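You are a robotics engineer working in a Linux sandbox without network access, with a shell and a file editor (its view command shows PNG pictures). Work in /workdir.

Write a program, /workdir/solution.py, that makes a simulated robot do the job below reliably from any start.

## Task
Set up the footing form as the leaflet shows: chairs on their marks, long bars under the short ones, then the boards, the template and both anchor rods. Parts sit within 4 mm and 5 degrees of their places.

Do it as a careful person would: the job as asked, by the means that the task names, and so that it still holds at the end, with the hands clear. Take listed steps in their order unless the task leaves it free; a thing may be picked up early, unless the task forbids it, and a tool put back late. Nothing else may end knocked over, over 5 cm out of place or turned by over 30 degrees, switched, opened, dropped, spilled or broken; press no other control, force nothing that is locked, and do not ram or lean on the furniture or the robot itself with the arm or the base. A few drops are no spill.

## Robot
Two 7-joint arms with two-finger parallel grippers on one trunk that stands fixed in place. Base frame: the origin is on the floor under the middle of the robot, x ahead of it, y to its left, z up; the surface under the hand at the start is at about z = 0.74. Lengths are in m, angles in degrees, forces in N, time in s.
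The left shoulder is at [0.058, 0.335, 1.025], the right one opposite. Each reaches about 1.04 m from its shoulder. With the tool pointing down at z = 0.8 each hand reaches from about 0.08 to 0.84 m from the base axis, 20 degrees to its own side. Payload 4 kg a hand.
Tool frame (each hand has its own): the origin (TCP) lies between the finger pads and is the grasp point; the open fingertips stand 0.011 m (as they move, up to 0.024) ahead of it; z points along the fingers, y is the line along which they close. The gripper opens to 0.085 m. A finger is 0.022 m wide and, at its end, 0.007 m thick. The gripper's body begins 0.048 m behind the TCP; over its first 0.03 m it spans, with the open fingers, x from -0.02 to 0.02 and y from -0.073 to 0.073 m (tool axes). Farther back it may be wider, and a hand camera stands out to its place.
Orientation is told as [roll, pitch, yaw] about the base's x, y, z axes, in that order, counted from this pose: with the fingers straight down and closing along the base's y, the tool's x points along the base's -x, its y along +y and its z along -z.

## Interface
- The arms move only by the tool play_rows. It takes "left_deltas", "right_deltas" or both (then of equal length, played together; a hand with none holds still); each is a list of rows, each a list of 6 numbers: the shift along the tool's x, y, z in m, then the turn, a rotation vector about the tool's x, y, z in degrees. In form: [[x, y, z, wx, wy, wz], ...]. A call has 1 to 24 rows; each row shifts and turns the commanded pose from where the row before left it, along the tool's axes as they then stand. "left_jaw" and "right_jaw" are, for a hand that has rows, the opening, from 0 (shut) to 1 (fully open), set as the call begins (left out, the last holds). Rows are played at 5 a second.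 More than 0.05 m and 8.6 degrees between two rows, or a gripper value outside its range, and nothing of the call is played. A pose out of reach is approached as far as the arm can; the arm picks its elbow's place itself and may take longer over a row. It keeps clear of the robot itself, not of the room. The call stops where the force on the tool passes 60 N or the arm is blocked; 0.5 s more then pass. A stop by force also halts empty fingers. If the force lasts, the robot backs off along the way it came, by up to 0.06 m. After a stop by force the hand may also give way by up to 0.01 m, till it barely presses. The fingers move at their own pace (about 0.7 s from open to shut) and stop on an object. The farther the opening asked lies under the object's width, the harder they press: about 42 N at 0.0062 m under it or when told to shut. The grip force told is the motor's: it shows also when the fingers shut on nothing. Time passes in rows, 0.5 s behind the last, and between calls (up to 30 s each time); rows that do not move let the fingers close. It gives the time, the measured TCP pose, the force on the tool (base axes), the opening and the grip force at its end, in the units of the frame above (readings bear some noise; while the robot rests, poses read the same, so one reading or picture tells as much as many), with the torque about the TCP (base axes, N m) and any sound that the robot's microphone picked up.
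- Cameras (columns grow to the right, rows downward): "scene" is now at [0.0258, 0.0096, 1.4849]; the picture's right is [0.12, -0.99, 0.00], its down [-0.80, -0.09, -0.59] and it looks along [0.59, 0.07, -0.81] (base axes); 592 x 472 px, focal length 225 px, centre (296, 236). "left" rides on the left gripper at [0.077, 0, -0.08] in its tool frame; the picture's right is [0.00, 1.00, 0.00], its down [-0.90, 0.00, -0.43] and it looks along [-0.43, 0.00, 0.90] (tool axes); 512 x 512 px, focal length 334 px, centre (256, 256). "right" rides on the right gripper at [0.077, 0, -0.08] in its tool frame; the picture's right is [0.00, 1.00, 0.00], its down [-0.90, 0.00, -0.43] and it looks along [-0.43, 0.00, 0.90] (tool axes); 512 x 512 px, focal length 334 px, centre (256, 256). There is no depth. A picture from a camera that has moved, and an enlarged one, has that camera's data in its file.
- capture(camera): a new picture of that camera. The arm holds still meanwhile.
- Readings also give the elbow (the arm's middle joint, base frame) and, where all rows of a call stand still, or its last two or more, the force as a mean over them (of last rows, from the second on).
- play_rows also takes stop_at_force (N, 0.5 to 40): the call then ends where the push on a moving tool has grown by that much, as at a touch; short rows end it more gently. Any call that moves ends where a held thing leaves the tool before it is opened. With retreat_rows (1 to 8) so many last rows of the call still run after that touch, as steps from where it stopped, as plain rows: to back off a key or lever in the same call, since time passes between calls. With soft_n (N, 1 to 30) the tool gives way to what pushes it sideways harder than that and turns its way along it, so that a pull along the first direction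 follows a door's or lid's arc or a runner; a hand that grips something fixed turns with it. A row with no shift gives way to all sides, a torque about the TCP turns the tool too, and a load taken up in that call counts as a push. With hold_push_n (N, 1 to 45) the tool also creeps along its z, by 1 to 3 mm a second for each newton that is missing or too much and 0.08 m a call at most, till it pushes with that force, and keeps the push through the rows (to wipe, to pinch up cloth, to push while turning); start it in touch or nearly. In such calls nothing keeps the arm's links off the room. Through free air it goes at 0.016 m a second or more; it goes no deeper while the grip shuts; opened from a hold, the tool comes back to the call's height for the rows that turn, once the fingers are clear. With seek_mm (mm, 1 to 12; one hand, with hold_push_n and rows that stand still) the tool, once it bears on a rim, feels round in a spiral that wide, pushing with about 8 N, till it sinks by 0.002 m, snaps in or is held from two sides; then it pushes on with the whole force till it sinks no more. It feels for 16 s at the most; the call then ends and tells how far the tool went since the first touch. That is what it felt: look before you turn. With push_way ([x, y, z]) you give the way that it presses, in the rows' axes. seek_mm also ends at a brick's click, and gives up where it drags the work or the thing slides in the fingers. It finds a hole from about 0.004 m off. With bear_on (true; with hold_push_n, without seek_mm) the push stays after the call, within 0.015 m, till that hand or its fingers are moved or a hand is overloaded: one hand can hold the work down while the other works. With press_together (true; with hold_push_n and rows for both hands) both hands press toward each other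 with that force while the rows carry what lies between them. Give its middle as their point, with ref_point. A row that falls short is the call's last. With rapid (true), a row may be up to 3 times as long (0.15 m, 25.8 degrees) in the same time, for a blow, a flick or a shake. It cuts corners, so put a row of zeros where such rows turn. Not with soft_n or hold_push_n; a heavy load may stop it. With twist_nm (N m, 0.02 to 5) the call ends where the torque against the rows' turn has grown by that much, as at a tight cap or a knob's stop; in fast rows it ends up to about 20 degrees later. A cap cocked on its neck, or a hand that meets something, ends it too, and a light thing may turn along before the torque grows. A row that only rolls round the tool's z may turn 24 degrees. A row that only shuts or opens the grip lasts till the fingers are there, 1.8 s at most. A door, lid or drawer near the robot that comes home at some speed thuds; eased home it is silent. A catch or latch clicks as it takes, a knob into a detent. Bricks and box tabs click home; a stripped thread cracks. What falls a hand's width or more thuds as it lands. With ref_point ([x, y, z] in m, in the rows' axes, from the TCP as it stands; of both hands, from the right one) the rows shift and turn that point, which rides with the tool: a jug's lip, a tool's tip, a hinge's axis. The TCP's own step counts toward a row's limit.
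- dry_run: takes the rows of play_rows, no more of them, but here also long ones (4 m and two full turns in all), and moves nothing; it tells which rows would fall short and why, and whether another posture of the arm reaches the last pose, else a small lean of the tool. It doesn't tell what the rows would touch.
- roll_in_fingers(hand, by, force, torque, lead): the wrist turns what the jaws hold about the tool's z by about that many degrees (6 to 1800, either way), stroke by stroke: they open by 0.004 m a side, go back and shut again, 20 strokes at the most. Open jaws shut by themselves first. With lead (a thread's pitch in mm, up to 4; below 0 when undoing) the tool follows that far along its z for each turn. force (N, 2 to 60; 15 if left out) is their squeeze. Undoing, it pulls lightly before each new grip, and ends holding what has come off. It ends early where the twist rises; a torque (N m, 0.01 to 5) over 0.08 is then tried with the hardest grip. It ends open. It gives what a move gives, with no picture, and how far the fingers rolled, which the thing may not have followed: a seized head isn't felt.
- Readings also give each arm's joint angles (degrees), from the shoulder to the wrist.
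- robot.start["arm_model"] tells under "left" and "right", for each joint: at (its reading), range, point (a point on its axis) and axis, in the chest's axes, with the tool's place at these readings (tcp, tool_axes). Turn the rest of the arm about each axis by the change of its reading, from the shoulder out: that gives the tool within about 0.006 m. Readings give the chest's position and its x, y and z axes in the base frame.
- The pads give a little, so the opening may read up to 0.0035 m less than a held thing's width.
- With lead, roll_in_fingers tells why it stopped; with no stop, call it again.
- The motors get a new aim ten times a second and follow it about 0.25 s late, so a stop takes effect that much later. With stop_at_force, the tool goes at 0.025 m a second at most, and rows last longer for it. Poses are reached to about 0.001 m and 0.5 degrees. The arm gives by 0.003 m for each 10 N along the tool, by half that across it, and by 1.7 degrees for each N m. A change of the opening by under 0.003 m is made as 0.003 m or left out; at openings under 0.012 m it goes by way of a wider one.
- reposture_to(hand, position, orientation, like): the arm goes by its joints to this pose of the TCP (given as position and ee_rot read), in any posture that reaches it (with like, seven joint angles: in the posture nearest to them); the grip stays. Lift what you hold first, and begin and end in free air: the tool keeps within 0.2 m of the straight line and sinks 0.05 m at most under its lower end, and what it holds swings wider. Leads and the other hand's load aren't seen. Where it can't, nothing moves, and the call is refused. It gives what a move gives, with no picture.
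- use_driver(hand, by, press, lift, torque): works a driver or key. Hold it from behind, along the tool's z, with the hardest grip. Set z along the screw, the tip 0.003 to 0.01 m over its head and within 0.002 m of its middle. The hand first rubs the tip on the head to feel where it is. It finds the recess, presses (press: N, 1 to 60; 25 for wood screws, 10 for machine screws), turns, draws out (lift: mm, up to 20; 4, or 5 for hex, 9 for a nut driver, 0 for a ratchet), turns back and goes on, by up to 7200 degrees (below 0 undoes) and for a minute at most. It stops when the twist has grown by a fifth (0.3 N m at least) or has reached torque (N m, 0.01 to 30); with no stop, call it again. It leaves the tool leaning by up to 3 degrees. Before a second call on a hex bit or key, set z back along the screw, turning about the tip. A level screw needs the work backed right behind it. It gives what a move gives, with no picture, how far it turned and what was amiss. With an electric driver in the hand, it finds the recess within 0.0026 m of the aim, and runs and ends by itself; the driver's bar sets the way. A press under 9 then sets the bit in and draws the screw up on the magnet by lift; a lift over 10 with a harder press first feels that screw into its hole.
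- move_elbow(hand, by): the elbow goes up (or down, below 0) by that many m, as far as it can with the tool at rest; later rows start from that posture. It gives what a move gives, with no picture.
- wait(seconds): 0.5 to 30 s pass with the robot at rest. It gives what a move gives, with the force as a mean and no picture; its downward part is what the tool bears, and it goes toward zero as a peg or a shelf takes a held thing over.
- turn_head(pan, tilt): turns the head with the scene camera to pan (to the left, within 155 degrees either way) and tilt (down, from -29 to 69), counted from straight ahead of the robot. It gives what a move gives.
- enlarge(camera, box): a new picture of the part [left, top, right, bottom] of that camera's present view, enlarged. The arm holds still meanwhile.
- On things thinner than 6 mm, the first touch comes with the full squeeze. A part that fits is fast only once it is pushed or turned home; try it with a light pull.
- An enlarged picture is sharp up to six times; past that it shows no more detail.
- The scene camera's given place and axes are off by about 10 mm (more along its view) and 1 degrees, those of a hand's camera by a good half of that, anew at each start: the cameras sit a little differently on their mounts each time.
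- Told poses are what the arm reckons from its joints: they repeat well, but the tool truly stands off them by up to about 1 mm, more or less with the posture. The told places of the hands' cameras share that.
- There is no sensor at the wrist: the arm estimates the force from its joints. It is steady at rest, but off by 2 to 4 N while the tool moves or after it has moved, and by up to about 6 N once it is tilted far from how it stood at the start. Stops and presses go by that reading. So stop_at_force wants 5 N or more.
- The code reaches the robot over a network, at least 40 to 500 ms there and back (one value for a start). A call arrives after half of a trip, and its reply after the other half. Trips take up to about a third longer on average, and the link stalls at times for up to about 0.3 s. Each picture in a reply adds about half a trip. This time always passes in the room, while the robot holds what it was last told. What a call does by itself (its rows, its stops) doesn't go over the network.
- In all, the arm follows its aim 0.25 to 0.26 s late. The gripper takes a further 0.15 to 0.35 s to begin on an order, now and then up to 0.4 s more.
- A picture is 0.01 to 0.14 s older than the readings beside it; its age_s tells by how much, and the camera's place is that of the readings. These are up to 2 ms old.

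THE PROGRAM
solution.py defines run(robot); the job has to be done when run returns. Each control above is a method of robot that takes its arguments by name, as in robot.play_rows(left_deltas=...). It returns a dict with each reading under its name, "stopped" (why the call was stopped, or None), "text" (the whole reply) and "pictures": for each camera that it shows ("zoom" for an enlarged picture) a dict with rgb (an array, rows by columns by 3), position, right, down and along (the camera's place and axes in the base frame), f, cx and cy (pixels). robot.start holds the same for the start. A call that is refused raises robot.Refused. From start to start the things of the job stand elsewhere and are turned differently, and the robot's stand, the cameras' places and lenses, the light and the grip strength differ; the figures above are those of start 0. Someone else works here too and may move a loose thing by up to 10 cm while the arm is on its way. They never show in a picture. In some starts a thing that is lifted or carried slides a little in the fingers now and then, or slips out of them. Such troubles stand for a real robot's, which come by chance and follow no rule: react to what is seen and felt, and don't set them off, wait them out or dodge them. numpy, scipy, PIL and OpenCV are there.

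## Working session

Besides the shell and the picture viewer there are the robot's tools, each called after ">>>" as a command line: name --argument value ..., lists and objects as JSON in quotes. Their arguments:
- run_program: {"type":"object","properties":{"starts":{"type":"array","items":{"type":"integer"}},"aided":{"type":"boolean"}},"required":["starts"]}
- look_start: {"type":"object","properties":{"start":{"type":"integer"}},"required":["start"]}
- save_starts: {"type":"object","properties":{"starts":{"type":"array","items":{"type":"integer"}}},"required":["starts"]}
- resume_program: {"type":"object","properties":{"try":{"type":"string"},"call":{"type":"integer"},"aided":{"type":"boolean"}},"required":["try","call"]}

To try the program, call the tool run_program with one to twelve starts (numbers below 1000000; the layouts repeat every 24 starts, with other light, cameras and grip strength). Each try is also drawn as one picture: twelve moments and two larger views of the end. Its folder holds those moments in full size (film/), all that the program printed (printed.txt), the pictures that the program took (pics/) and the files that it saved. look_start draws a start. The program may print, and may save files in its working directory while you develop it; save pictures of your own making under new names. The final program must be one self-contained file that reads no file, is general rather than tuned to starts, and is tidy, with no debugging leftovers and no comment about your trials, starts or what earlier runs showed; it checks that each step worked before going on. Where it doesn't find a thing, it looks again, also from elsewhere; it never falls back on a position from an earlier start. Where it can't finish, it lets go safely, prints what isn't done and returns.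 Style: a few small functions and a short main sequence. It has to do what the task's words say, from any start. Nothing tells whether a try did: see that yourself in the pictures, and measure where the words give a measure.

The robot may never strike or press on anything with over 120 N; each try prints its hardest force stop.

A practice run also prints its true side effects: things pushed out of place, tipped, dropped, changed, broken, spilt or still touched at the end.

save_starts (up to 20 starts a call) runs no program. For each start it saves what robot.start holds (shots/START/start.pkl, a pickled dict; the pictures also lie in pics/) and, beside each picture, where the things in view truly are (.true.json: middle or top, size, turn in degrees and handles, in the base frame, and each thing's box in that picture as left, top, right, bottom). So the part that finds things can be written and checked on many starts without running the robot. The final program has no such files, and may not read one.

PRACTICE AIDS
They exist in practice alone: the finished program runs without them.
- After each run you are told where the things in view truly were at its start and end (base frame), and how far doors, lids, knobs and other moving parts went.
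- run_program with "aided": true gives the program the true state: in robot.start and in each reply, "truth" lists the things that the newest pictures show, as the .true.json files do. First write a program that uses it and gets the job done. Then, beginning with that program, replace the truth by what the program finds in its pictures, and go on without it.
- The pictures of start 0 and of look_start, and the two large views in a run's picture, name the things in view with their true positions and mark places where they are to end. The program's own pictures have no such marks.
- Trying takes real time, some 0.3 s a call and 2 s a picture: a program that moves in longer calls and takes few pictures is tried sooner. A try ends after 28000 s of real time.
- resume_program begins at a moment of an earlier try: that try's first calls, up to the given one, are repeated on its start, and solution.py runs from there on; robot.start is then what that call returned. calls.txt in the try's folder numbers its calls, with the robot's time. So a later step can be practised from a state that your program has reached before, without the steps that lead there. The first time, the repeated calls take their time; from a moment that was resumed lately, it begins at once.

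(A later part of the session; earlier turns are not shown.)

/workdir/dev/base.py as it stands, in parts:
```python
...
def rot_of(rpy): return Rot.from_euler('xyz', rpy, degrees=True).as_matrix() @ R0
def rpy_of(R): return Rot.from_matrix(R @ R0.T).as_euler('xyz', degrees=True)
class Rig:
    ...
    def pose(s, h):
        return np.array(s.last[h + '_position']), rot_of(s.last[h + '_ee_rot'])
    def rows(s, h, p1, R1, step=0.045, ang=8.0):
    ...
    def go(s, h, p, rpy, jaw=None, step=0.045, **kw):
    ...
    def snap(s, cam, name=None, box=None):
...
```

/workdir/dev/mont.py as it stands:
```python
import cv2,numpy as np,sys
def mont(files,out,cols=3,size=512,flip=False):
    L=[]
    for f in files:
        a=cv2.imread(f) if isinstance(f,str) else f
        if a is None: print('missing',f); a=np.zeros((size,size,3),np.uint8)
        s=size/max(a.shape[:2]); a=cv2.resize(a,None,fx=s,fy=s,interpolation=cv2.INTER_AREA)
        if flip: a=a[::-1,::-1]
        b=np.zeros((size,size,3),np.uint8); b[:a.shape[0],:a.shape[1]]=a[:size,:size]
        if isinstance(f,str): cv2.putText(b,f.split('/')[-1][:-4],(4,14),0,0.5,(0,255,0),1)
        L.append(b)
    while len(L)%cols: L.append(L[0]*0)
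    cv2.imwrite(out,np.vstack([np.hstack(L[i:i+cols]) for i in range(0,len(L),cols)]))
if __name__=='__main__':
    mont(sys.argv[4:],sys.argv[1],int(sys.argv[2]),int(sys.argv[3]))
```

>>> run_program --starts '[0]'

```text
start 0: the program ran to its end; ended at 52 s after 43 calls; force stops 0; side effects: none; picture: runs/006_start0/film.png
truly, at the start (base frame, m): casting board middle [0.63, 0.11, 0.753], turned -92.0 degrees; bar chair middle [0.474, -0.285, 0.77], turned -23.0 degrees; bar chair middle [0.594, -0.378, 0.77], turned -84.0 degrees; bar chair middle [0.646, -0.458, 0.77], turned 108.0 degrees; bar chair middle [0.852, -0.188, 0.77], turned 54.0 degrees; long rebar middle [0.585, -0.132, 0.759], turned 0.0 degrees; long rebar middle [0.585, -0.216, 0.759], turned 0.0 degrees; short rebar middle [0.585, -0.174, 0.759], turned 0.0 degrees; short rebar middle [0.718, -0.359, 0.746], turned 105.0 degrees; short form board middle [0.654, 0.333, 0.792], turned -1.0 degrees; short form board middle [0.64, 0.384, 0.792], turned -1.0 degrees; long form board middle [0.645, 0.429, 0.784], turned 3.0 degrees; long form board middle [0.627, 0.475, 0.784], turned 0.0 degrees; anchor template middle [0.65, 0.59, 0.749], turned 156.0 degrees; anchor rod middle [0.83, 0.051, 0.753], turned 9.0 degrees; anchor rod middle [0.801, -0.406, 0.753], turned -20.0 degrees
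truly, at the end (base frame, m): casting board middle [0.63, 0.11, 0.753], turned -92.0 degrees; bar chair middle [0.474, -0.285, 0.77], turned -23.0 degrees; bar chair middle [0.594, -0.378, 0.77], turned -84.0 degrees; bar chair middle [0.646, -0.458, 0.77], turned 108.0 degrees; bar chair middle [0.852, -0.188, 0.77], turned 54.0 degrees; long rebar middle [0.585, -0.132, 0.759], turned 0.0 degrees; long rebar middle [0.585, -0.216, 0.759], turned 0.0 degrees; short rebar middle [0.585, -0.174, 0.759], turned 0.0 degrees; short rebar middle [0.718, -0.359, 0.746], turned 105.0 degrees; short form board middle [0.654, 0.333, 0.792], turned -1.0 degrees; short form board middle [0.64, 0.384, 0.792], turned -1.0 degrees; long form board middle [0.645, 0.429, 0.784], turned 3.0 degrees; long form board middle [0.627, 0.475, 0.784], turned 0.0 degrees; anchor template middle [0.65, 0.59, 0.749], turned 156.0 degrees; anchor rod middle [0.83, 0.051, 0.753], turned 9.0 degrees; anchor rod middle [0.801, -0.406, 0.753], turned -20.0 degrees
 0.9862] -> [0.6035, 0.1452, 0.9856] [9.2, 23.1, -177.9] [0.5, -0.5, 0.2] 0.0851 [14.3, 23.4, -5.5, 94.1, 2.5, 37.8, -20.7] t 14.2 []
left go [0.5833 0.1303 0.8402] -> [0.5833, 0.1306, 0.84] [13.3, 32.8, -176.1] [1.3, -2.7, -0.1] 0.0851 [23.4, 34.3, 3.0, 118.4, 5.1, -7.7, -26.6] t 16.2 []
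left go [0.589  0.175  0.9353] -> [0.5886, 0.1745, 0.9357] [22.8, 10.5, -132.9] [-0.3, -1.3, 2.0] 0.0851 [19.7, 24.0, 6.0, 103.8, -9.6, 27.6, -52.1] t 18.3 []
left go [0.5612 0.1999 0.9502] -> [0.5618, 0.2007, 0.9502] [19.0, -7.0, -91.1] [1.3, -2.2, -0.1] 0.0851 [26.9, 21.5, 19.3, 103.5, -17.7, 37.3, -87.8] t 20.5 []
left go [0.5  0.3  1.05] -> [0.5004, 0.3003, 1.0505] [-0.1, -0.3, 179.8] [0.8, 0.0, -0.6] 0.0851 [6.5, 18.6, 3.8, 83.0, -1.1, 78.7, -2.4] t 23.8 []
left go [0.35 0.5  1.05] -> [0.3501, 0.4995, 1.0496] [0.2, 0.1, 179.9] [0.8, -0.7, 1.1] 0.0851 [-16.7, 4.3, 15.3, 101.6, -1.4, 74.4, 32.4] t 25.9 []
right go [0.5652 0.11   0.971 ] -> [0.564, 0.1104, 0.9708] [-0.1, 0.1, 0.0] [1.5, -1.0, 1.4] 0.0851 [33.4, 62.4, -45.6, 24.4, 39.9, 99.8, 129.2] t 29.6 []
right go [0.5798 0.0638 0.9387] -> [0.5801, 0.0636, 0.9393] [-0.8, -5.0, 45.2] [-0.6, -1.4, 0.9] 0.0851 [19.1, 57.8, -55.0, 50.3, 45.8, 83.4, 166.8] t 31.8 []
right go [0.5995 0.0238 0.9612] -> [0.5882, 0.0456, 0.9491] [-3.9, -6.0, 64.1] [-0.7, -0.7, 1.3] 0.0851 [13.0, 73.6, -101.6, 54.1, 87.6, 103.1, 175.3] t 34.8 []
right go [0.6119 0.0452 0.918 ] -> [0.5876, 0.0465, 0.9485] [-3.8, -6.1, 64.6] [-1.1, -1.0, 1.2] 0.0851 [13.7, 76.1, -107.2, 54.3, 92.9, 106.2, 175.5] t 36.0 []
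right go [0.6162 0.0519 0.9827] -> [0.5877, 0.0462, 0.9483] [-3.9, -6.0, 64.6] [-1.1, -1.2, 1.3] 0.0851 [13.7, 76.0, -107.2, 54.3, 92.9, 106.3, 175.4] t 37.1 []
right go [0.5906 0.0761 0.8396] -> [0.5877, 0.0452, 0.947] [-4.3, -6.3, 64.7] [-0.3, -1.1, 1.0] 0.0851 [13.8, 77.4, -109.9, 55.4, 95.8, 107.7, 175.0] t 38.3 []
right go [0.5967 0.0977 0.9476] -> [0.5879, 0.0451, 0.9474] [-4.3, -6.3, 64.6] [-0.3, -1.2, 0.9] 0.0851 [13.8, 77.3, -109.9, 55.3, 95.8, 107.7, 175.0] t 39.5 []
right go [0.5671 0.1308 0.9705] -> [0.5671, 0.1302, 0.9709] [16.3, 11.2, -88.2] [2.2, -2.2, 2.0] 0.0851 [16.9, 71.2, -99.2, 61.8, 91.4, 92.7, 10.4] t 44.4 []
right go [ 0.5  -0.3   1.05] -> [0.4996, -0.2998, 1.0499] [0.1, 0.2, 179.8] [1.2, 0.2, -0.9] 0.0851 [-38.2, 50.8, -97.5, 82.1, 51.6, 100.7, -50.5] t 47.9 []
right go [ 0.35 -0.5   1.05] -> [0.3512, -0.5007, 1.0497] [0.0, -0.2, -180.0] [-0.3, -0.6, 1.6] 0.0851 [-83.4, 50.4, -112.0, 99.3, 46.5, 100.6, -28.0] t 50.5 []
```

```bash
cd /workdir; head -8 runs/006_start0/printed.txt | cut -c1-1500; python3 dev/mont.py pics/m1.png 4 384 runs/006_start0/cal_left{0,2,3,4,5,7}.png runs/006_start0/cal_right{0,7}.png runs/006_start0/{s0,cal_scene,s_left,s_right}.png
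```

```text
{'stopped': None, 'text': 'left hand would fall short: row 2, 3 (row 2: joint 4 at its end (1 is at the shoulder); short by 0.161 m and 0.0 degrees; another posture of the arm reaches the last pose)', 'left hand would fall short': 'row 2, 3 (row 2: joint 4 at its end (1 is at the shoulder); short by 0.161 m and 0.0 degrees; another posture of the arm reaches the last pose)', 'pictures': {}}
{'stopped': None, 'text': 'every row is in reach', 'every row is in reach': '', 'pictures': {}}
right go [ 0.4  -0.45  1.05] -> [0.4012, -0.4495, 1.0494] [0.0, 0.0, 0.1] [-0.4, 0.2, 2.7] 0.0851 [-73.8, 22.5, -75.5, 95.8, 22.2, 79.2, 175.2] t 2.8 []
left go [0.5652 0.11   0.971 ] -> [0.5646, 0.1111, 0.9718] [0.0, 0.0, 0.0] [0.0, -0.8, -0.4] 0.0851 [-0.2, 44.6, -49.9, 68.3, 33.0, 80.9, 134.1] t 4.9 []
left go [0.5777 0.0789 0.9412] -> [0.5776, 0.0777, 0.9404] [-4.9, -2.1, 45.3] [-0.2, -1.4, 1.7] 0.0851 [6.6, 42.6, -38.1, 72.8, 28.1, 68.2, 89.4] t 7.8 []
left go [0.5941 0.0582 0.9715] -> [0.5951, 0.0585, 0.9717] [-9.0, 3.1, 89.8] [0.1, -1.5, 0.4] 0.0851 [13.5, 39.0, -27.2, 69.4, 20.9, 66.7, 49.1] t 9.9 []
left go [0.6029 0.1004 0.9288] -> [0.6026, 0.0995, 0.9292] [-8.8, 18.4, 133.3] [-0.6, -0.8, -0.8] 0.0851 [13.8, 31.9, -14.9, 90.7, 15.1, 38.7, 9.9] t 12.1 []
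left go [0.6033 0.1449 0.9862] -> [0.6035, 0.1452, 0.9856] [9.2, 23.1, -177.9] [0.5, -0.5, 0.2] 0.0851 [14.3, 23.4, -5.5, 94.1, 2.5, 37.8, -20.7] t 14.2 []
missing runs/006_start0/cal_right0.png
missing runs/006_start0/cal_right7.png[ WARN:0@0.052] global loadsave.cpp:275 findDecoder imread_('runs/006_start0/cal_right0.png'): can't open/read file: check file path/integrity
[ WARN:0@0.053] global loadsave.cpp:275 findDecoder imread_('runs/006_start0/cal_right7.png'): can't open/read file: check file path/integrity
```

View /workdir/pics/m1.png

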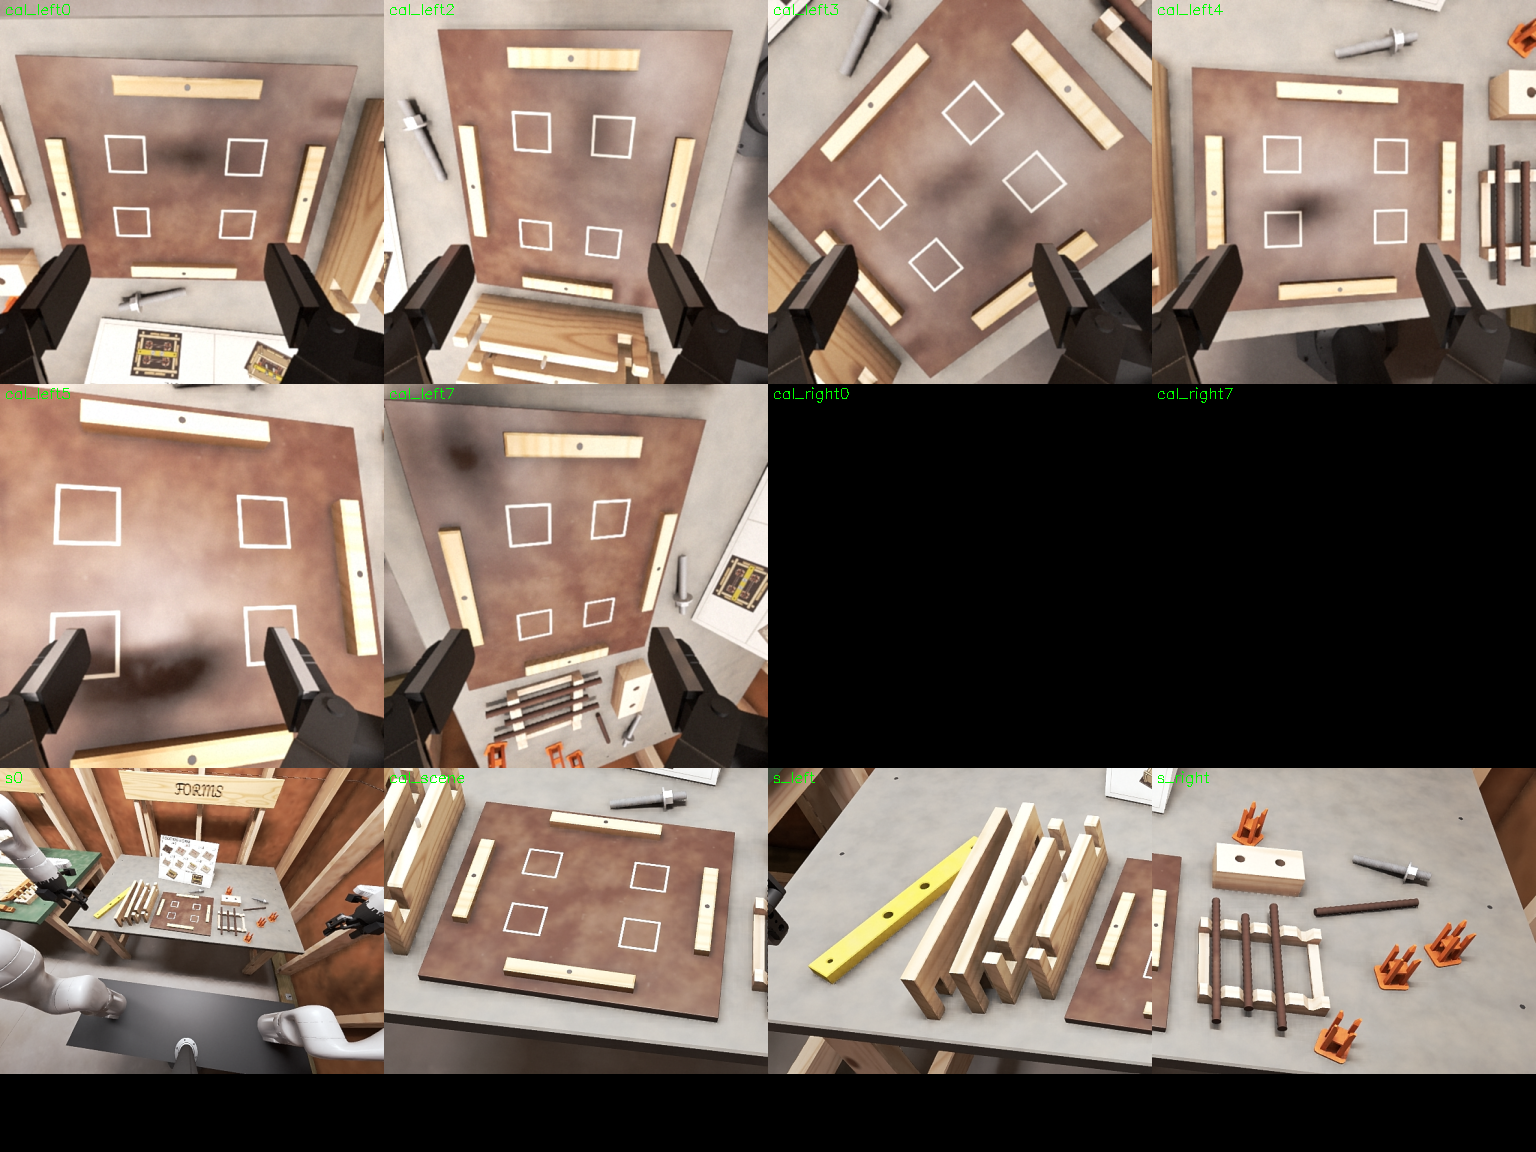

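```bash
cd /workdir; cat runs/006_start0/pics/04[0-4]_zoom.json | head -c 700; echo; cat > dev/meas.py <<'E'
import numpy as np, cv2, pickle
from scipy.spatial.transform import Rotation as Rot
from scipy.optimize import least_squares
from scipy.ndimage import gaussian_filter1d
class V:
    def __init__(s,f,cam):
        p=pickle.load(open(f,'rb'))[0]; s.cam=cam; s.name=f
        s.rgb=p['rgb']; s.R=np.array([p['right'],p['down'],p['along']]); s.p=np.array(p['position']); s.f=p['f']; s.c=np.array([p['cx'],p['cy']])
        u,_,vt=np.linalg.svd(s.R); s.R=u@vt
        s.g=s.rgb.astype(np.float32)
    def proj(s,X,c):
        q=((X-s.p)@s.R.T-c[3:6])@Rot.from_rotvec(c[:3]).as_matrix()
        return q[:,:2]/q[:,2:]*s.f+s.c-0.5
    def ray(s,uv,c):
        d=np.r_[(np.array(uv)+0.5-s.c)/s.f,1]@Rot.from_rotvec(c[:3]).as_matrix().T@s.R
        return s.p+c[3:6]@s.R, d
def search(v,uv,n,W,kind):
    o=np.arange(-W-4,W+4.01,0.5); t=np.stack([-n[:,1],n[:,0]],1)
    P=0
    for a in (-1,0,1):
        q=(uv[:,None]+o[None,:,None]*n[:,None]+a*t[:,None]).astype(np.float32)
        P=P+cv2.remap(v.g,q[...,0],q[...,1],cv2.INTER_LINEAR,borderMode=cv2.BORDER_REPLICATE)/3
    L=P.mean(2)
    S=np.where(kind[:,None]==2,-gaussian_filter1d(L,3,1,2)*6,np.where(kind[:,None]==0,np.linalg.norm(gaussian_filter1d(P,1.6,1,1),axis=2)/1.7,kind[:,None]*gaussian_filter1d(L,1.6,1,1)))*2
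    S2=S.copy(); S2[:,:8]=-1; S2[:,-8:]=-1
    k=S2.argmax(1); i=np.arange(len(k))
    a,b,c=S[i,k-1],S[i,k],S[i,k+1]
    d=o[k]+0.5*np.clip(0.5*(a-c)/np.minimum(a-2*b+c,-1e-6),-1,1)
    dark=P.max(2).min(1)
    return d,b,dark
def fit(views,model,P,free,Ws=(12,8,5,3,3),minc=5,nsamp=8,mindark=45,show=None):
    for W in Ws:
        obs=[]
        A,B,K=model(P); t=(np.arange(nsamp)+1)/(nsamp+1)
        def pts(P):
            A,B,_=model(P); return (A[:,None]+t[None,:,None]*(B-A)[:,None]).reshape(-1,3)
        X=pts(P); D=np.repeat(B-A,nsamp,0); k=np.repeat(K,nsamp)
        for v in views:
            c=P[v.cam]+P.get(v.name,0); uv=v.proj(X,c); tt=v.proj(X+D*1e-3,c)-uv; tt/=np.linalg.norm(tt,axis=1)[:,None]
            n=np.stack([tt[:,1],-tt[:,0]],1)
            d,s,dk=search(v,uv,n,W,k)
            ok=(s>minc)&(dk>mindark)&(uv>3).all(1)&(uv<np.array(v.rgb.shape[1::-1])-4).all(1)&(abs(d)<W-0.3)
            if hasattr(model,'vis'): ok&=np.repeat(model.vis(P,v),nsamp)
            obs.append((v,ok,(uv+d[:,None]*n)[ok],n[ok],k[ok]))
        sz=[np.size(P[f]) for f in free]
        def un(x):
            Q=dict(P); i=0
            for f,m in zip(free,sz): Q[f]=x[i:i+m] if np.ndim(P[f]) else x[i]; i+=m
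            return Q
        def res(x,split=False):
            Q=un(x); X=pts(Q)
            r=[((v.proj(X[ok],Q[v.cam]+Q.get(v.name,0))-m)*n).sum(1)+Q.get('bias',0)*(abs(k)==1)*k for v,ok,m,n,k in obs]
            return r if split else np.concatenate(r+[Q[v.name]/np.array([.001]*3+[.0005]*3) for v in views if v.name in Q])
        r=least_squares(res,np.concatenate([np.ravel(P[f]) for f in free]),loss='cauchy',f_scale=max(0.3,W/8),x_scale=1e-3)
        P=un(r.x)
    print('med res',[f'{np.median(abs(x)):.2f}/{len(x)}' for x in res(r.x,True)])
    for f in free: print(f,np.round(np.array(P[f])*1000,2))
    return P
def draw(v,A,B,c,s=2):
    im=cv2.resize(v.rgb[...,::-1],None,fx=s,fy=s,interpolation=cv2.INTER_CUBIC)
    for a,b in zip(v.proj(A,c),v.proj(B,c)):
        cv2.line(im,tuple((((a+.5)*s-.5)*16).astype(int)),tuple((((b+.5)*s-.5)*16).astype(int)),(0,255,0),1,cv2.LINE_AA,4)
    return im
def rect(cx,cy,w,h,z):
    p=np.array([[cx-w/2,cy-h/2,z],[cx+w/2,cy-h/2,z],[cx+w/2,cy+h/2,z],[cx-w/2,cy+h/2,z]]); return p,np.roll(p,-1,0)
def place(X,p,yaw):
    return X@Rot.from_rotvec([0,0,yaw]).as_matrix().T+p
def casting(P):
    L=[];K=[]
    for sx in(-1,1):
        for sy in(-1,1): L.append(rect(sx*P['mx'],sy*P['my'],P['ms'],P['ms'],0));K+=[2]*4
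        L.append(rect(sx*P['cx'],0,P['cw'],P['cl1'],P['ch']));K+=[1]*4
        L.append(rect(0,sx*P['cy'],P['cl2'],P['cw'],P['ch']));K+=[1]*4
    L.append(rect(0,0,P['W'],P['H'],0));K+=[0]*4
    A=np.concatenate([l[0] for l in L]);B=np.concatenate([l[1] for l in L])
    return place(A,P['p'],P['yaw']),place(B,P['p'],P['yaw']),np.array(K)
E
cat > dev/m1.py <<'E'
import sys; sys.path.insert(0,'dev')
from meas import *
from mont import mont
d='runs/006_start0/'
vs=[V(d+f'cal_left{i}.pkl','left') for i in range(8)]
P=dict(left=np.zeros(6),right=np.zeros(6),scene=np.zeros(6),p=np.array([.63,.11,.753]),yaw=np.radians(-92),mx=.075,my=.05,ms=.047,cx=.158,cy=.132,cw=.019,cl1=.14,cl2=.16,ch=.013,W=.37,H=.315,bias=0.)
P=fit(vs,casting,P,['left','p','yaw'],Ws=(14,10))
P=fit(vs,casting,P,['left','p','yaw','mx','my','ms','cx','cy','cw','cl1','cl2','ch','W','H'],Ws=(10,6,4))
for v in vs: P[v.name]=np.zeros(6)
P=fit(vs,casting,P,['left','p','yaw','mx','my','ms','cx','cy','cw','cl1','cl2','ch','W','H','bias']+[v.name for v in vs],Ws=(3,2.5))
pickle.dump(P,open('dev/P0.pkl','wb'))
A,B,_=casting(P)
mont([draw(v,A,B,P['left']+P[v.name]) for v in vs[4:6]],'pics/m1.png',2,800)
E
python3 dev/m1.py
```

```text
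med res ['0.61/276', '0.64/278', '0.64/275', '0.86/265', '0.60/282', '1.13/213', '0.65/268', '0.54/277']
left [-2.88 -2.74 10.46  8.27 -1.15 -8.69]
p [631.16 108.6  753.87]
yaw -1609.12
med res ['0.14/285', '0.17/275', '0.16/276', '0.15/271', '0.12/281', '0.62/208', '0.11/271', '0.16/279']
left [-2.48 -1.52  7.15  7.82 -1.21 -7.32]
p [631.25 108.52 753.9 ]
yaw -1605.33
mx 75.12
my 50.18
ms 45.88
cx 156.76
cy 131.23
cw 19.86
cl1 140.95
cl2 161.04
ch 11.82
W 369.59
H 314.88
med res ['0.10/281', '0.09/266', '0.11/272', '0.07/272', '0.10/282', '0.36/203', '0.08/268', '0.08/280']
left [-2.88 -0.97  7.56  7.58 -1.29 -5.92]
p [631.22 108.51 754.01]
yaw -1605.73
mx 74.83
my 49.93
ms 45.69
cx 156.14
cy 130.63
cw 18.92
cl1 139.38
cl2 159.44
ch 11.65
W 367.92
H 313.32
bias -537.8
runs/006_start0/cal_left0.pkl [ 0.02 -0.07 -0.07 -0.02  0.02 -0.4 ]
runs/006_start0/cal_left1.pkl [-0.    0.24  0.1   0.11  0.04  0.07]
runs/006_start0/cal_left2.pkl [ 0.17 -0.09 -0.27 -0.04 -0.08  0.07]
runs/006_start0/cal_left3.pkl [ 0.05  0.1   0.05 -0.03 -0.08  0.12]
runs/006_start0/cal_left4.pkl [-0.1  -0.06  0.44 -0.    0.03 -0.22]
runs/006_start0/cal_left5.pkl [-0.14 -0.07  0.34  0.85  0.05 -0.03]
runs/006_start0/cal_left6.pkl [ 0.04  0.04 -0.14  0.08  0.   -0.2 ]
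runs/006_start0/cal_left7.pkl [-0.02 -0.02 -0.12 -0.13 -0.01  0.04]cat: 'runs/006_start0/pics/04[0-4]_zoom.json': No such file or directory
```

View /workdir/pics/m1.png

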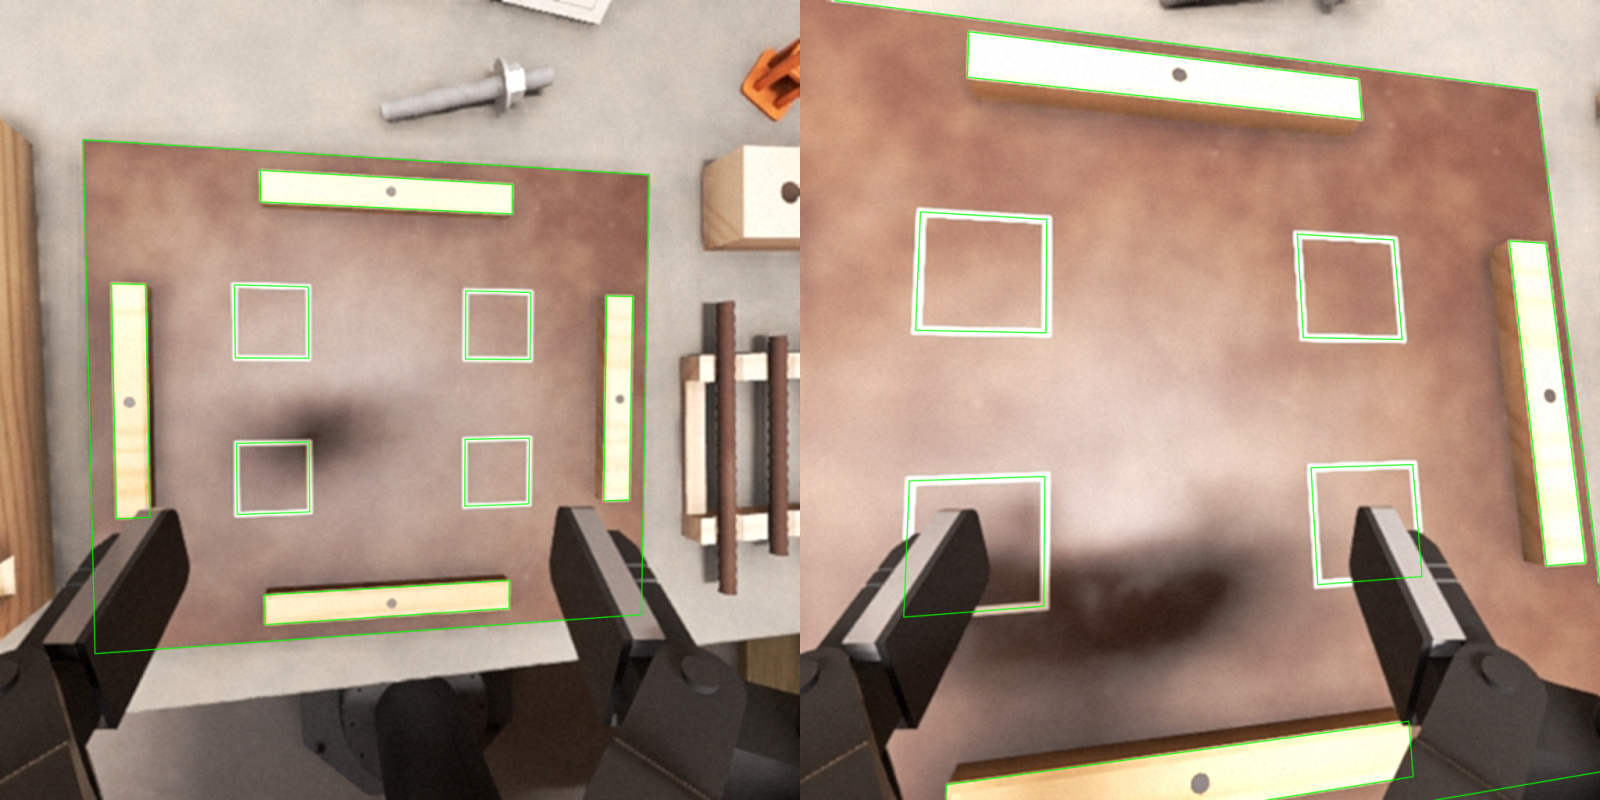

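```bash
cd /workdir
cat > dev/kin.py <<'E'
class Chain:
    def __init__(s, m, chest):
        s.q0 = np.radians(m['at']); s.lim = np.radians(m['range']); s.P = np.array(m['point']) + chest; s.A = np.array(m['axis'])
        s.A /= np.linalg.norm(s.A, axis=1)[:, None]
        s.tcp = np.array(m['tcp']) + chest; s.R = np.array(m['tool_axes']).T
    def fk(s, q):
        R, t, P, A = np.eye(3), np.zeros(3), [], []
        for Rj, p, a in zip(Rot.from_rotvec(s.A * (q - s.q0)[:, None]).as_matrix(), s.P, s.A):
            P.append(R @ p + t); A.append(R @ a)
            t = t + R @ (p - Rj @ p); R = R @ Rj
        return R @ s.tcp + t, R @ s.R, np.array(P), np.array(A)
    def ik(s, p, R, q, n=60, up=0.3):
        q = q.copy()
        for i in range(n):
            pc, Rc, P, A = s.fk(q)
            J = np.vstack([np.cross(A, pc - P).T, 0.3 * A.T])
            e = np.r_[p - pc, 0.3 * Rot.from_matrix(R @ Rc.T).as_rotvec()]
            Ji = J.T @ np.linalg.inv(J @ J.T + 1e-4 * np.eye(6))
            dq = Ji @ e
            if i < n - 8: dq += (np.eye(7) - Ji @ J) @ (np.eye(7)[2] * -q[2] * up)
            q += dq / max(1, abs(dq).max() / 0.3)
        return q, np.linalg.norm(e)
def aim(target, dist, yaw, tilt, az):
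    a = np.radians(az)
    R = Rot.from_rotvec(np.radians(tilt)*np.array([np.sin(a), -np.cos(a), 0])).as_matrix() @ rot_of([0,0,yaw])
    cam = np.array(target) - dist * R @ np.array([-0.4298,0,0.9029])
    return cam - R @ np.array([0.077,0,-0.08]), R
E
cat dev/base.py dev/kin.py > solution.py; cat >> solution.py <<'E'
import sys
def run(robot):
    sys.stdout=open('log.txt','w')
    g = Rig(robot)
    C={h:Chain(robot.start['arm_model'][h],np.array(robot.start['chest position'])) for h in ('left','right')}
    def post(h,p,R):
        q=np.radians(g.last[h+'_joint angles']); q,e=C[h].ik(np.array(p),R,q); q[6]=(q[6]+np.pi)%(2*np.pi)-np.pi
        try:
            g.last=robot.reposture_to(hand=h,position=[float(x) for x in p],orientation=[float(x) for x in rpy_of(R)],like=[float(x) for x in np.degrees(q)])
            print('post',np.round(p,4),np.round(rpy_of(R),1),np.round(np.degrees(q)),round(e,4),'->',g.last[h+'_position'],g.last[h+'_ee_rot'],g.last[h+'_joint angles'],g.last['time'],g.last['stopped'])
        except robot.Refused as x: print('refused',x)
    c=[0.63,0.11,0.753]
    post('left',[0.55,0.5,1.02],rot_of([0,0,180]))
    post('right',[0.5,-0.2,1.02],rot_of([0,0,180]))
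    for d in ([0,0,0],[0,0,0],[.0003,0,0],[.0003,0,0],[.0003,0,0],[-.0003,0,0],[-.0003,0,0],[0,0,.0005],[0,0,.0005],[0,0,-.001],[0,.02,0],[0,0,0],[0,-.02,0],[0,0,0]):
        g.last=robot.play_rows(right_deltas=[d+[0,0,0]]); print(d,g.last['right_position'],g.last['right_ee_rot'],g.last['right_force'],g.last['time'])
    for i,(yaw,tilt,d) in enumerate([(180,25,0.34),(135,20,0.28),(235,20,0.3),(270,15,0.33),(330,5,0.3),(270,15,0.33),(180,35,0.22)]):
        p,R=aim(c,d,yaw,tilt,35); g.go('right',p,R); g.snap('right',f'cal_right{i}')
    g.go('right',[0.55,-0.3,1.0],[0,0,180])
    ch=[0.594,-0.378,0.77]
    for i,(yaw,tilt,az,d) in enumerate([(186,25.4,6,0.2),(186,60,6,0.2),(230,45,40,0.2)]):
        p,R=aim(ch,d,yaw,tilt,az); g.go('right',p,R); g.snap('right',f'chair{i}',[186,186,326,326])
    g.go('right',[0.55,-0.3,1.0],[0,0,180])
    rod=[0.801,-0.406,0.753]
    for i,(yaw,tilt,az,d) in enumerate([(160,25.4,-20,0.19),(160,50,-20,0.19)]):
        p,R=aim(rod,d,yaw,tilt,az); g.go('right',p,R); g.snap('right',f'rod{i}',[136,136,376,376])
    g.go('right',[0.55,-0.3,1.0],[0,0,180])
    p,R=aim([0.66,-0.19,0.76],0.3,180,25,0); g.go('right',p,R); g.snap('right','rack0')
    p,R=aim([0.66,-0.19,0.76],0.3,180,55,0); g.go('right',p,R); g.snap('right','rack1')
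    g.go('right',[0.55,-0.3,1.0],[0,0,180])
    p,R=aim([0.654,0.333,0.79],0.3,270,75,70); p[2]+=0.0; g.go('right',[0.6,0,1.0],[0,0,250]); g.go('right',p,R); g.snap('right','short0')
    p,R=aim([0.55,0.333,0.81],0.25,270,75,90); g.go('right',p,R); g.snap('right','short1',[136,136,376,376])
    p,R=aim([0.654,0.333,0.83],0.22,270,70,90); g.go('right',p,R); g.snap('right','short2',[206,206,306,306])
    g.go('right',[0.6,0,1.0],[0,0,250]);g.go('right',[0.45,-0.3,1.0],[0,0,180])
    p,R=aim([0.65,0.59,0.759],0.3,200,25,20); g.go('left',p,R); g.snap('left','temp0'); g.snap('left','temp1',[186,186,326,326])
    p,R=aim([0.52,0.648,0.759],0.17,200,25,20); g.go('left',p,R); g.snap('left','temp2',[186,186,326,326])
    g.go('left',[0.55,0.55,1.02],[0,0,180]);g.go('left',[0.55,0.6,1.02],[0,0,90])
    p,R=aim([0.56,0.475,0.78],0.28,90,60,-90); g.go('left',p,R); g.snap('left','long0')
    p,R=aim([0.49,0.475,0.77],0.25,90,65,-90); g.go('left',p,R); g.snap('left','long1',[156,156,356,356])
    sys.stdout.flush()
E
```

```text
(no output)
```

>>> run_program --starts '[0]'

```text
start 0: the program ran to its end; ended at 106 s after 68 calls; force stops 0; side effects: none; picture: runs/007_start0/film.png
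truly, at the start (base frame, m): casting board middle [0.63, 0.11, 0.753], turned -92.0 degrees; bar chair middle [0.474, -0.285, 0.77], turned -23.0 degrees; bar chair middle [0.594, -0.378, 0.77], turned -84.0 degrees; bar chair middle [0.646, -0.458, 0.77], turned 108.0 degrees; bar chair middle [0.852, -0.188, 0.77], turned 54.0 degrees; long rebar middle [0.585, -0.132, 0.759], turned 0.0 degrees; long rebar middle [0.585, -0.216, 0.759], turned 0.0 degrees; short rebar middle [0.585, -0.174, 0.759], turned 0.0 degrees; short rebar middle [0.718, -0.359, 0.746], turned 105.0 degrees; short form board middle [0.654, 0.333, 0.792], turned -1.0 degrees; short form board middle [0.64, 0.384, 0.792], turned -1.0 degrees; long form board middle [0.645, 0.429, 0.784], turned 3.0 degrees; long form board middle [0.627, 0.475, 0.784], turned 0.0 degrees; anchor template middle [0.65, 0.59, 0.749], turned 156.0 degrees; anchor rod middle [0.83, 0.051, 0.753], turned 9.0 degrees; anchor rod middle [0.801, -0.406, 0.753], turned -20.0 degrees
truly, at the end (base frame, m): casting board middle [0.63, 0.11, 0.753], turned -92.0 degrees; bar chair middle [0.474, -0.285, 0.77], turned -23.0 degrees; bar chair middle [0.594, -0.378, 0.77], turned -84.0 degrees; bar chair middle [0.646, -0.458, 0.77], turned 108.0 degrees; bar chair middle [0.852, -0.188, 0.77], turned 54.0 degrees; long rebar middle [0.585, -0.132, 0.759], turned 0.0 degrees; long rebar middle [0.585, -0.216, 0.759], turned 0.0 degrees; short rebar middle [0.585, -0.174, 0.759], turned 0.0 degrees; short rebar middle [0.718, -0.359, 0.746], turned 105.0 degrees; short form board middle [0.654, 0.333, 0.792], turned -1.0 degrees; short form board middle [0.64, 0.384, 0.792], turned -1.0 degrees; long form board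 middle [0.645, 0.429, 0.784], turned 3.0 degrees; long form board middle [0.627, 0.475, 0.784], turned 0.0 degrees; anchor template middle [0.65, 0.59, 0.749], turned 156.0 degrees; anchor rod middle [0.83, 0.051, 0.753], turned 9.0 degrees; anchor rod middle [0.801, -0.406, 0.753], turned -20.0 degrees
```

```bash
cd /workdir; d=runs/007_start0; head -16 $d/log.txt; tail -n +17 $d/log.txt | cut -c1-175; python3 dev/mont.py pics/m1.png 4 400 $d/{chair0,chair1,chair2,rod0,rod1,rack0,short0,short1,short2,temp1,temp2,long1}.png
```

```text
post [0.55 0.5  1.02] [  0.   0. 180.] [-19.  30.  -0.  71.  -0.  79.  19.] 0.0 -> [0.5501, 0.4999, 1.0198] [0.1, 0.0, -179.9] [-20.2, 30.0, -1.6, 71.0, 0.7, 79.0, 18.6] 6.9 None
post [ 0.5  -0.2   1.02] [  0.   0. 180.] [ 16.  22.  -0.  84.  -0.  74. -16.] 0.0 -> [0.4996, -0.1997, 1.0198] [-0.1, -0.2, -180.0] [16.3, 21.9, 0.1, 83.9, -0.2, 74.3, -16.1] 16.0 None
[0, 0, 0] [0.4997, -0.1998, 1.0196] [-0.1, -0.2, -180.0] [-0.7, 0.1, 2.4] 16.9
[0, 0, 0] [0.4997, -0.1998, 1.0197] [-0.1, -0.2, -180.0] [-0.7, 0.0, 2.4] 17.8
[0.0003, 0, 0] [0.4997, -0.1998, 1.0197] [-0.1, -0.2, -180.0] [-0.6, 0.1, 2.5] 18.6
[0.0003, 0, 0] [0.5009, -0.1998, 1.0196] [-0.1, -0.2, -180.0] [-1.0, 0.4, 2.1] 19.5
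[0.0003, 0, 0] [0.5008, -0.1998, 1.0195] [-0.1, -0.2, -180.0] [-0.9, 0.5, 2.1] 20.4
[-0.0003, 0, 0] [0.5008, -0.1997, 1.0196] [-0.1, -0.2, -180.0] [-1.0, 0.4, 2.1] 21.3
[-0.0003, 0, 0] [0.5008, -0.1997, 1.0196] [-0.1, -0.2, -180.0] [-0.9, 0.4, 2.0] 22.1
[0, 0, 0.0005] [0.5008, -0.1997, 1.0196] [-0.1, -0.2, -180.0] [-1.0, 0.4, 2.0] 23.0
[0, 0, 0.0005] [0.5008, -0.1997, 1.0196] [-0.1, -0.2, -180.0] [-1.0, 0.5, 2.1] 23.9
[0, 0, -0.001] [0.5008, -0.1997, 1.0196] [-0.1, -0.2, -180.0] [-1.0, 0.5, 2.0] 24.8
[0, 0.02, 0] [0.5, -0.2201, 1.02] [-0.2, -0.2, -180.0] [-0.5, 1.2, 1.0] 25.6
[0, 0, 0] [0.4999, -0.22, 1.0201] [-0.1, -0.2, -180.0] [-0.3, 1.1, 1.2] 26.5
[0, -0.02, 0] [0.4999, -0.2001, 1.02] [0.0, -0.2, -180.0] [-1.0, 0.0, 1.5] 27.4
[0, 0, 0] [0.4999, -0.2003, 1.0199] [-0.1, -0.2, -180.0] [-1.1, -0.1, 1.4] 28.3
right go [0.6162 0.0519 0.9827] -> [0.617, 0.0513, 0.9829] [-14.7, 20.3, 177.6] [2.1, 0.6, 2.8] 0.0851 [33.6, 36.1, -1.0, 72.7, 0.6, 46.3, -34.5] t 31.1 []
right go [0.6119 0.0452 0.918 ] -> [0.6123, 0.0465, 0.9171] [-19.9, 3.3, 134.3] [0.1, -1.2, 1.6] 0.0851 [39.3, 41.2, 9.8, 74.3, -10.2, 45.1, -72.2] t 34.0 []
right go [0.6039 0.1134 0.9491] -> [0.6036, 0.1134, 0.9501] [7.4, 18.7, -123.9] [0.1, -0.7, 0.7] 0.0851 [34.5, 45.0, -12.0, 61.3, 13.5, 55.0, 7.4] t 37.6 []
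right go [0.5828 0.1418 0.9732] -> [0.5825, 0.1409, 0.9731] [12.1, 8.5, -89.2] [1.5, -0.8, -0.4] 0.0851 [35.6, 49.5, -19.6, 47.6, 18.7, 70.5, 39.1] t 39.5 []
right go [0.5715 0.1265 0.9412] -> [0.5713, 0.1267, 0.9413] [5.0, -2.1, -29.9] [1.0, -0.9, 1.6] 0.0851 [33.6, 57.2, -29.6, 38.3, 25.9, 83.2, 98.7] t 42.1 []
right go [0.5828 0.1418 0.9732] -> [0.5833, 0.1422, 0.9732] [12.0, 8.5, -89.4] [1.8, -2.2, 0.5] 0.0851 [36.1, 49.7, -18.7, 47.0, 18.0, 70.8, 39.2] t 44.7 []
right go [0.5897 0.0695 0.8584] -> [0.5906, 0.0686, 0.8584] [-21.8, 28.4, 174.5] [1.6, -0.5, 0.8] 0.0851 [40.4, 40.6, 4.3, 97.3, -6.5, 7.0, -31.7] t 48.0 []
right go [ 0.55 -0.3   1.  ] -> [0.5513, -0.2994, 1.001] [-0.2, 0.2, -179.6] [0.8, -1.2, 0.4] 0.0851 [3.1, 26.9, -0.2, 79.7, -0.1, 73.3, -2.9] t 50.8 []
right go [ 0.5591 -0.3817  0.8647] -> [0.5584, -0.3814, 0.865] [0.1, 25.0, -174.3] [1.0, -0.6, 0.1] 0.0851 [-18.0, 27.5, -10.7, 117.1, -6.6, 11.7, 21.4] t 52.6 []
right go [ 0.5118 -0.3866  0.828 ] -> [0.523, -0.3861, 0.8374] [0.5, 51.3, -173.6] [1.8, 1.5, 2.8] 0.0851 [-49.2, 50.4, -41.0, 145.2, -1.4, -52.1, 40.4] t 55.0 []
right go [ 0.5433 -0.4185  0.8474] -> [0.5441, -0.4193, 0.847] [9.8, 44.0, -126.0] [0.0, 0.2, -0.3] 0.0851 [-75.4, 60.7, -64.2, 115.8, 34.8, 14.9, 53.8] t 57.2 []
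right go [ 0.55 -0.3   1.  ] -> [0.5492, -0.3012, 0.9998] [-0.2, -0.1, -179.8] [-0.7, -2.3, 1.3] 0.0851 [-16.3, 30.5, -32.4, 79.2, 16.1, 75.0, -16.4] t 60.7 []
right go [ 0.7681 -0.394   0.8377] -> [0.7689, -0.3937, 0.8384] [-0.1, 25.3, 160.1] [2.1, -2.2, 0.9] 0.0851 [-8.8, 51.4, -13.5, 73.1, 31.6, 35.6, -40.0] t 62.9 []
right go [ 0.7379 -0.383   0.8154] -> [0.7378, -0.3822, 0.8154] [-0.2, 50.1, 159.6] [1.4, -1.4, 1.4] 0.0851 [34.0, 59.4, 48.6, 106.1, 27.7, -22.0, -71.1] t 65.0 []
right go [ 0.55 -0.3   1.  ] -> [0.5492, -0.3004, 0.9999] [-0.1, 0.5, 180.0] [1.5, -1.6, 0.3] 0.0851 [-5.3, 27.3, -13.7, 80.3, 6.5, 72.8, -8.8] t 68.0 []
right go [ 0.6264 -0.19    0.9549] -> [0.6268, -0.1901, 0.9529] [0.2, 24.7, -180.0] [1.3, 0.3, 1.5] 0.0851 [12.5, 27.5, -7.5, 94.3, 19.2, 36.3, -31.9] t 69.7 []
right go [ 0.5334 -0.19    0.912 ] -> [0.5331, -0.1896, 0.9135] [-0.5, 54.8, 179.8] [1.9, -0.5, 0.1] 0.0851 [78.4, 44.2, 68.8, 141.9, 19.9, -36.1, -58.6] t 72.8 []
right go [ 0.55 -0.3   1.  ] -> [0.5499, -0.2993, 0.9998] [0.0, 0.2, -179.9] [0.4, -0.1, 0.7] 0.0851 [-6.5, 27.8, -15.8, 79.8, 7.6, 73.3, -9.7] t 76.6 []
right go [0.6 0.  1. ] -> [0.6015, -0.0008, 0.9995] [-0.1, -0.4, -110.2] [0.3, -1.1, -0.4] 0.0851 [23.6, 52.2, -27.3, 37.0, 21.4, 94.3, 30.2] t 79.8 []
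right go [0.5786 0.1777 0.8865] -> [0.5789, 0.1787, 0.8858] [52.3, 65.3, -55.1] [0.9, 0.5, -2.2] 0.0851 [-2.6, 73.4, -53.7, 98.9, 39.3, -26.5, 49.4] t 83.5 []
right go [0.55   0.2001 0.8771] -> [0.5507, 0.1991, 0.8772] [0.8, 74.6, -89.1] [1.5, -0.4, 0.9] 0.0851 [-8.5, 98.8, -88.4, 83.5, 50.9, 19.4, 50.2] t 85.4 []
right go [0.654  0.2275 0.8871] -> [0.6534, 0.2282, 0.8867] [-0.2, 70.2, -90.2] [0.2, -2.4, -1.4] 0.0851 [2.6, 97.4, -97.1, 54.3, 44.7, 39.3, 61.0] t 86.9 []
right go [0.6 0.  1. ] -> [0.5997, -0.0008, 1.0003] [0.2, 0.4, -110.3] [-0.2, -1.1, 0.7] 0.0851 [16.3, 56.9, -58.1, 38.9, 46.0, 98.0, 20.8] t 89.9 []
right go [ 0.45 -0.3   1.  ] -> [0.4501, -0.3002, 1.0014] [0.0, 0.0, -180.0] [1.0, -0.7, 0.4] 0.0851 [-38.6, 24.7, -60.8, 97.5, 22.6, 71.3, -27.4] t 92.4 []
left go [0.6184 0.5785 0.9539] -> [0.6185, 0.5783, 0.9542] [-0.2, 24.9, -160.2] [0.0, -1.8, -0.2] 0.0851 [-23.9, 29.6, 1.8, 90.1, -5.1, 35.6, 8.9] t 93.8 []
left go [0.4875 0.6362 0.8239] -> [0.4881, 0.6357, 0.8232] [0.1, 25.1, -160.1] [1.8, -2.6, 0.0] 0.0851 [-50.1, 35.4, -13.1, 113.8, -9.2, 8.1, 30.0] t 96.1 []
left go [0.55 0.55 1.02] -> [0.5498, 0.5508, 1.0204] [-0.2, 0.2, -179.9] [0.7, -1.9, 0.5] 0.0851 [-26.7, 32.6, -4.4, 66.6, 2.5, 80.6, 22.5] t 98.3 []
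left go [0.55 0.6  1.02] -> [0.5502, 0.6001, 1.02] [0.2, 0.4, 90.1] [-0.5, -3.1, 1.0] 0.0851 [-40.1, 38.4, -23.6, 59.3, 14.2, 85.2, 109.9] t 101.4 []
left go [0.56   0.603  0.9039] -> [0.5585, 0.6015, 0.9159] [0.1, 53.0, 90.5] [-0.9, -4.6, 0.5] 0.0851 [-52.5, 79.0, -49.6, 20.2, 2.6, 117.1, 116.2] t 103.8 []
left go [0.49   0.5942 0.8592] -> [0.4902, 0.5945, 0.8595] [-0.8, 65.2, 89.0] [-0.4, -4.5, 1.1] 0.0851 [-63.5, 83.8, -50.9, 36.8, 0.1, 111.8, 122.3] t 105.9 []
```

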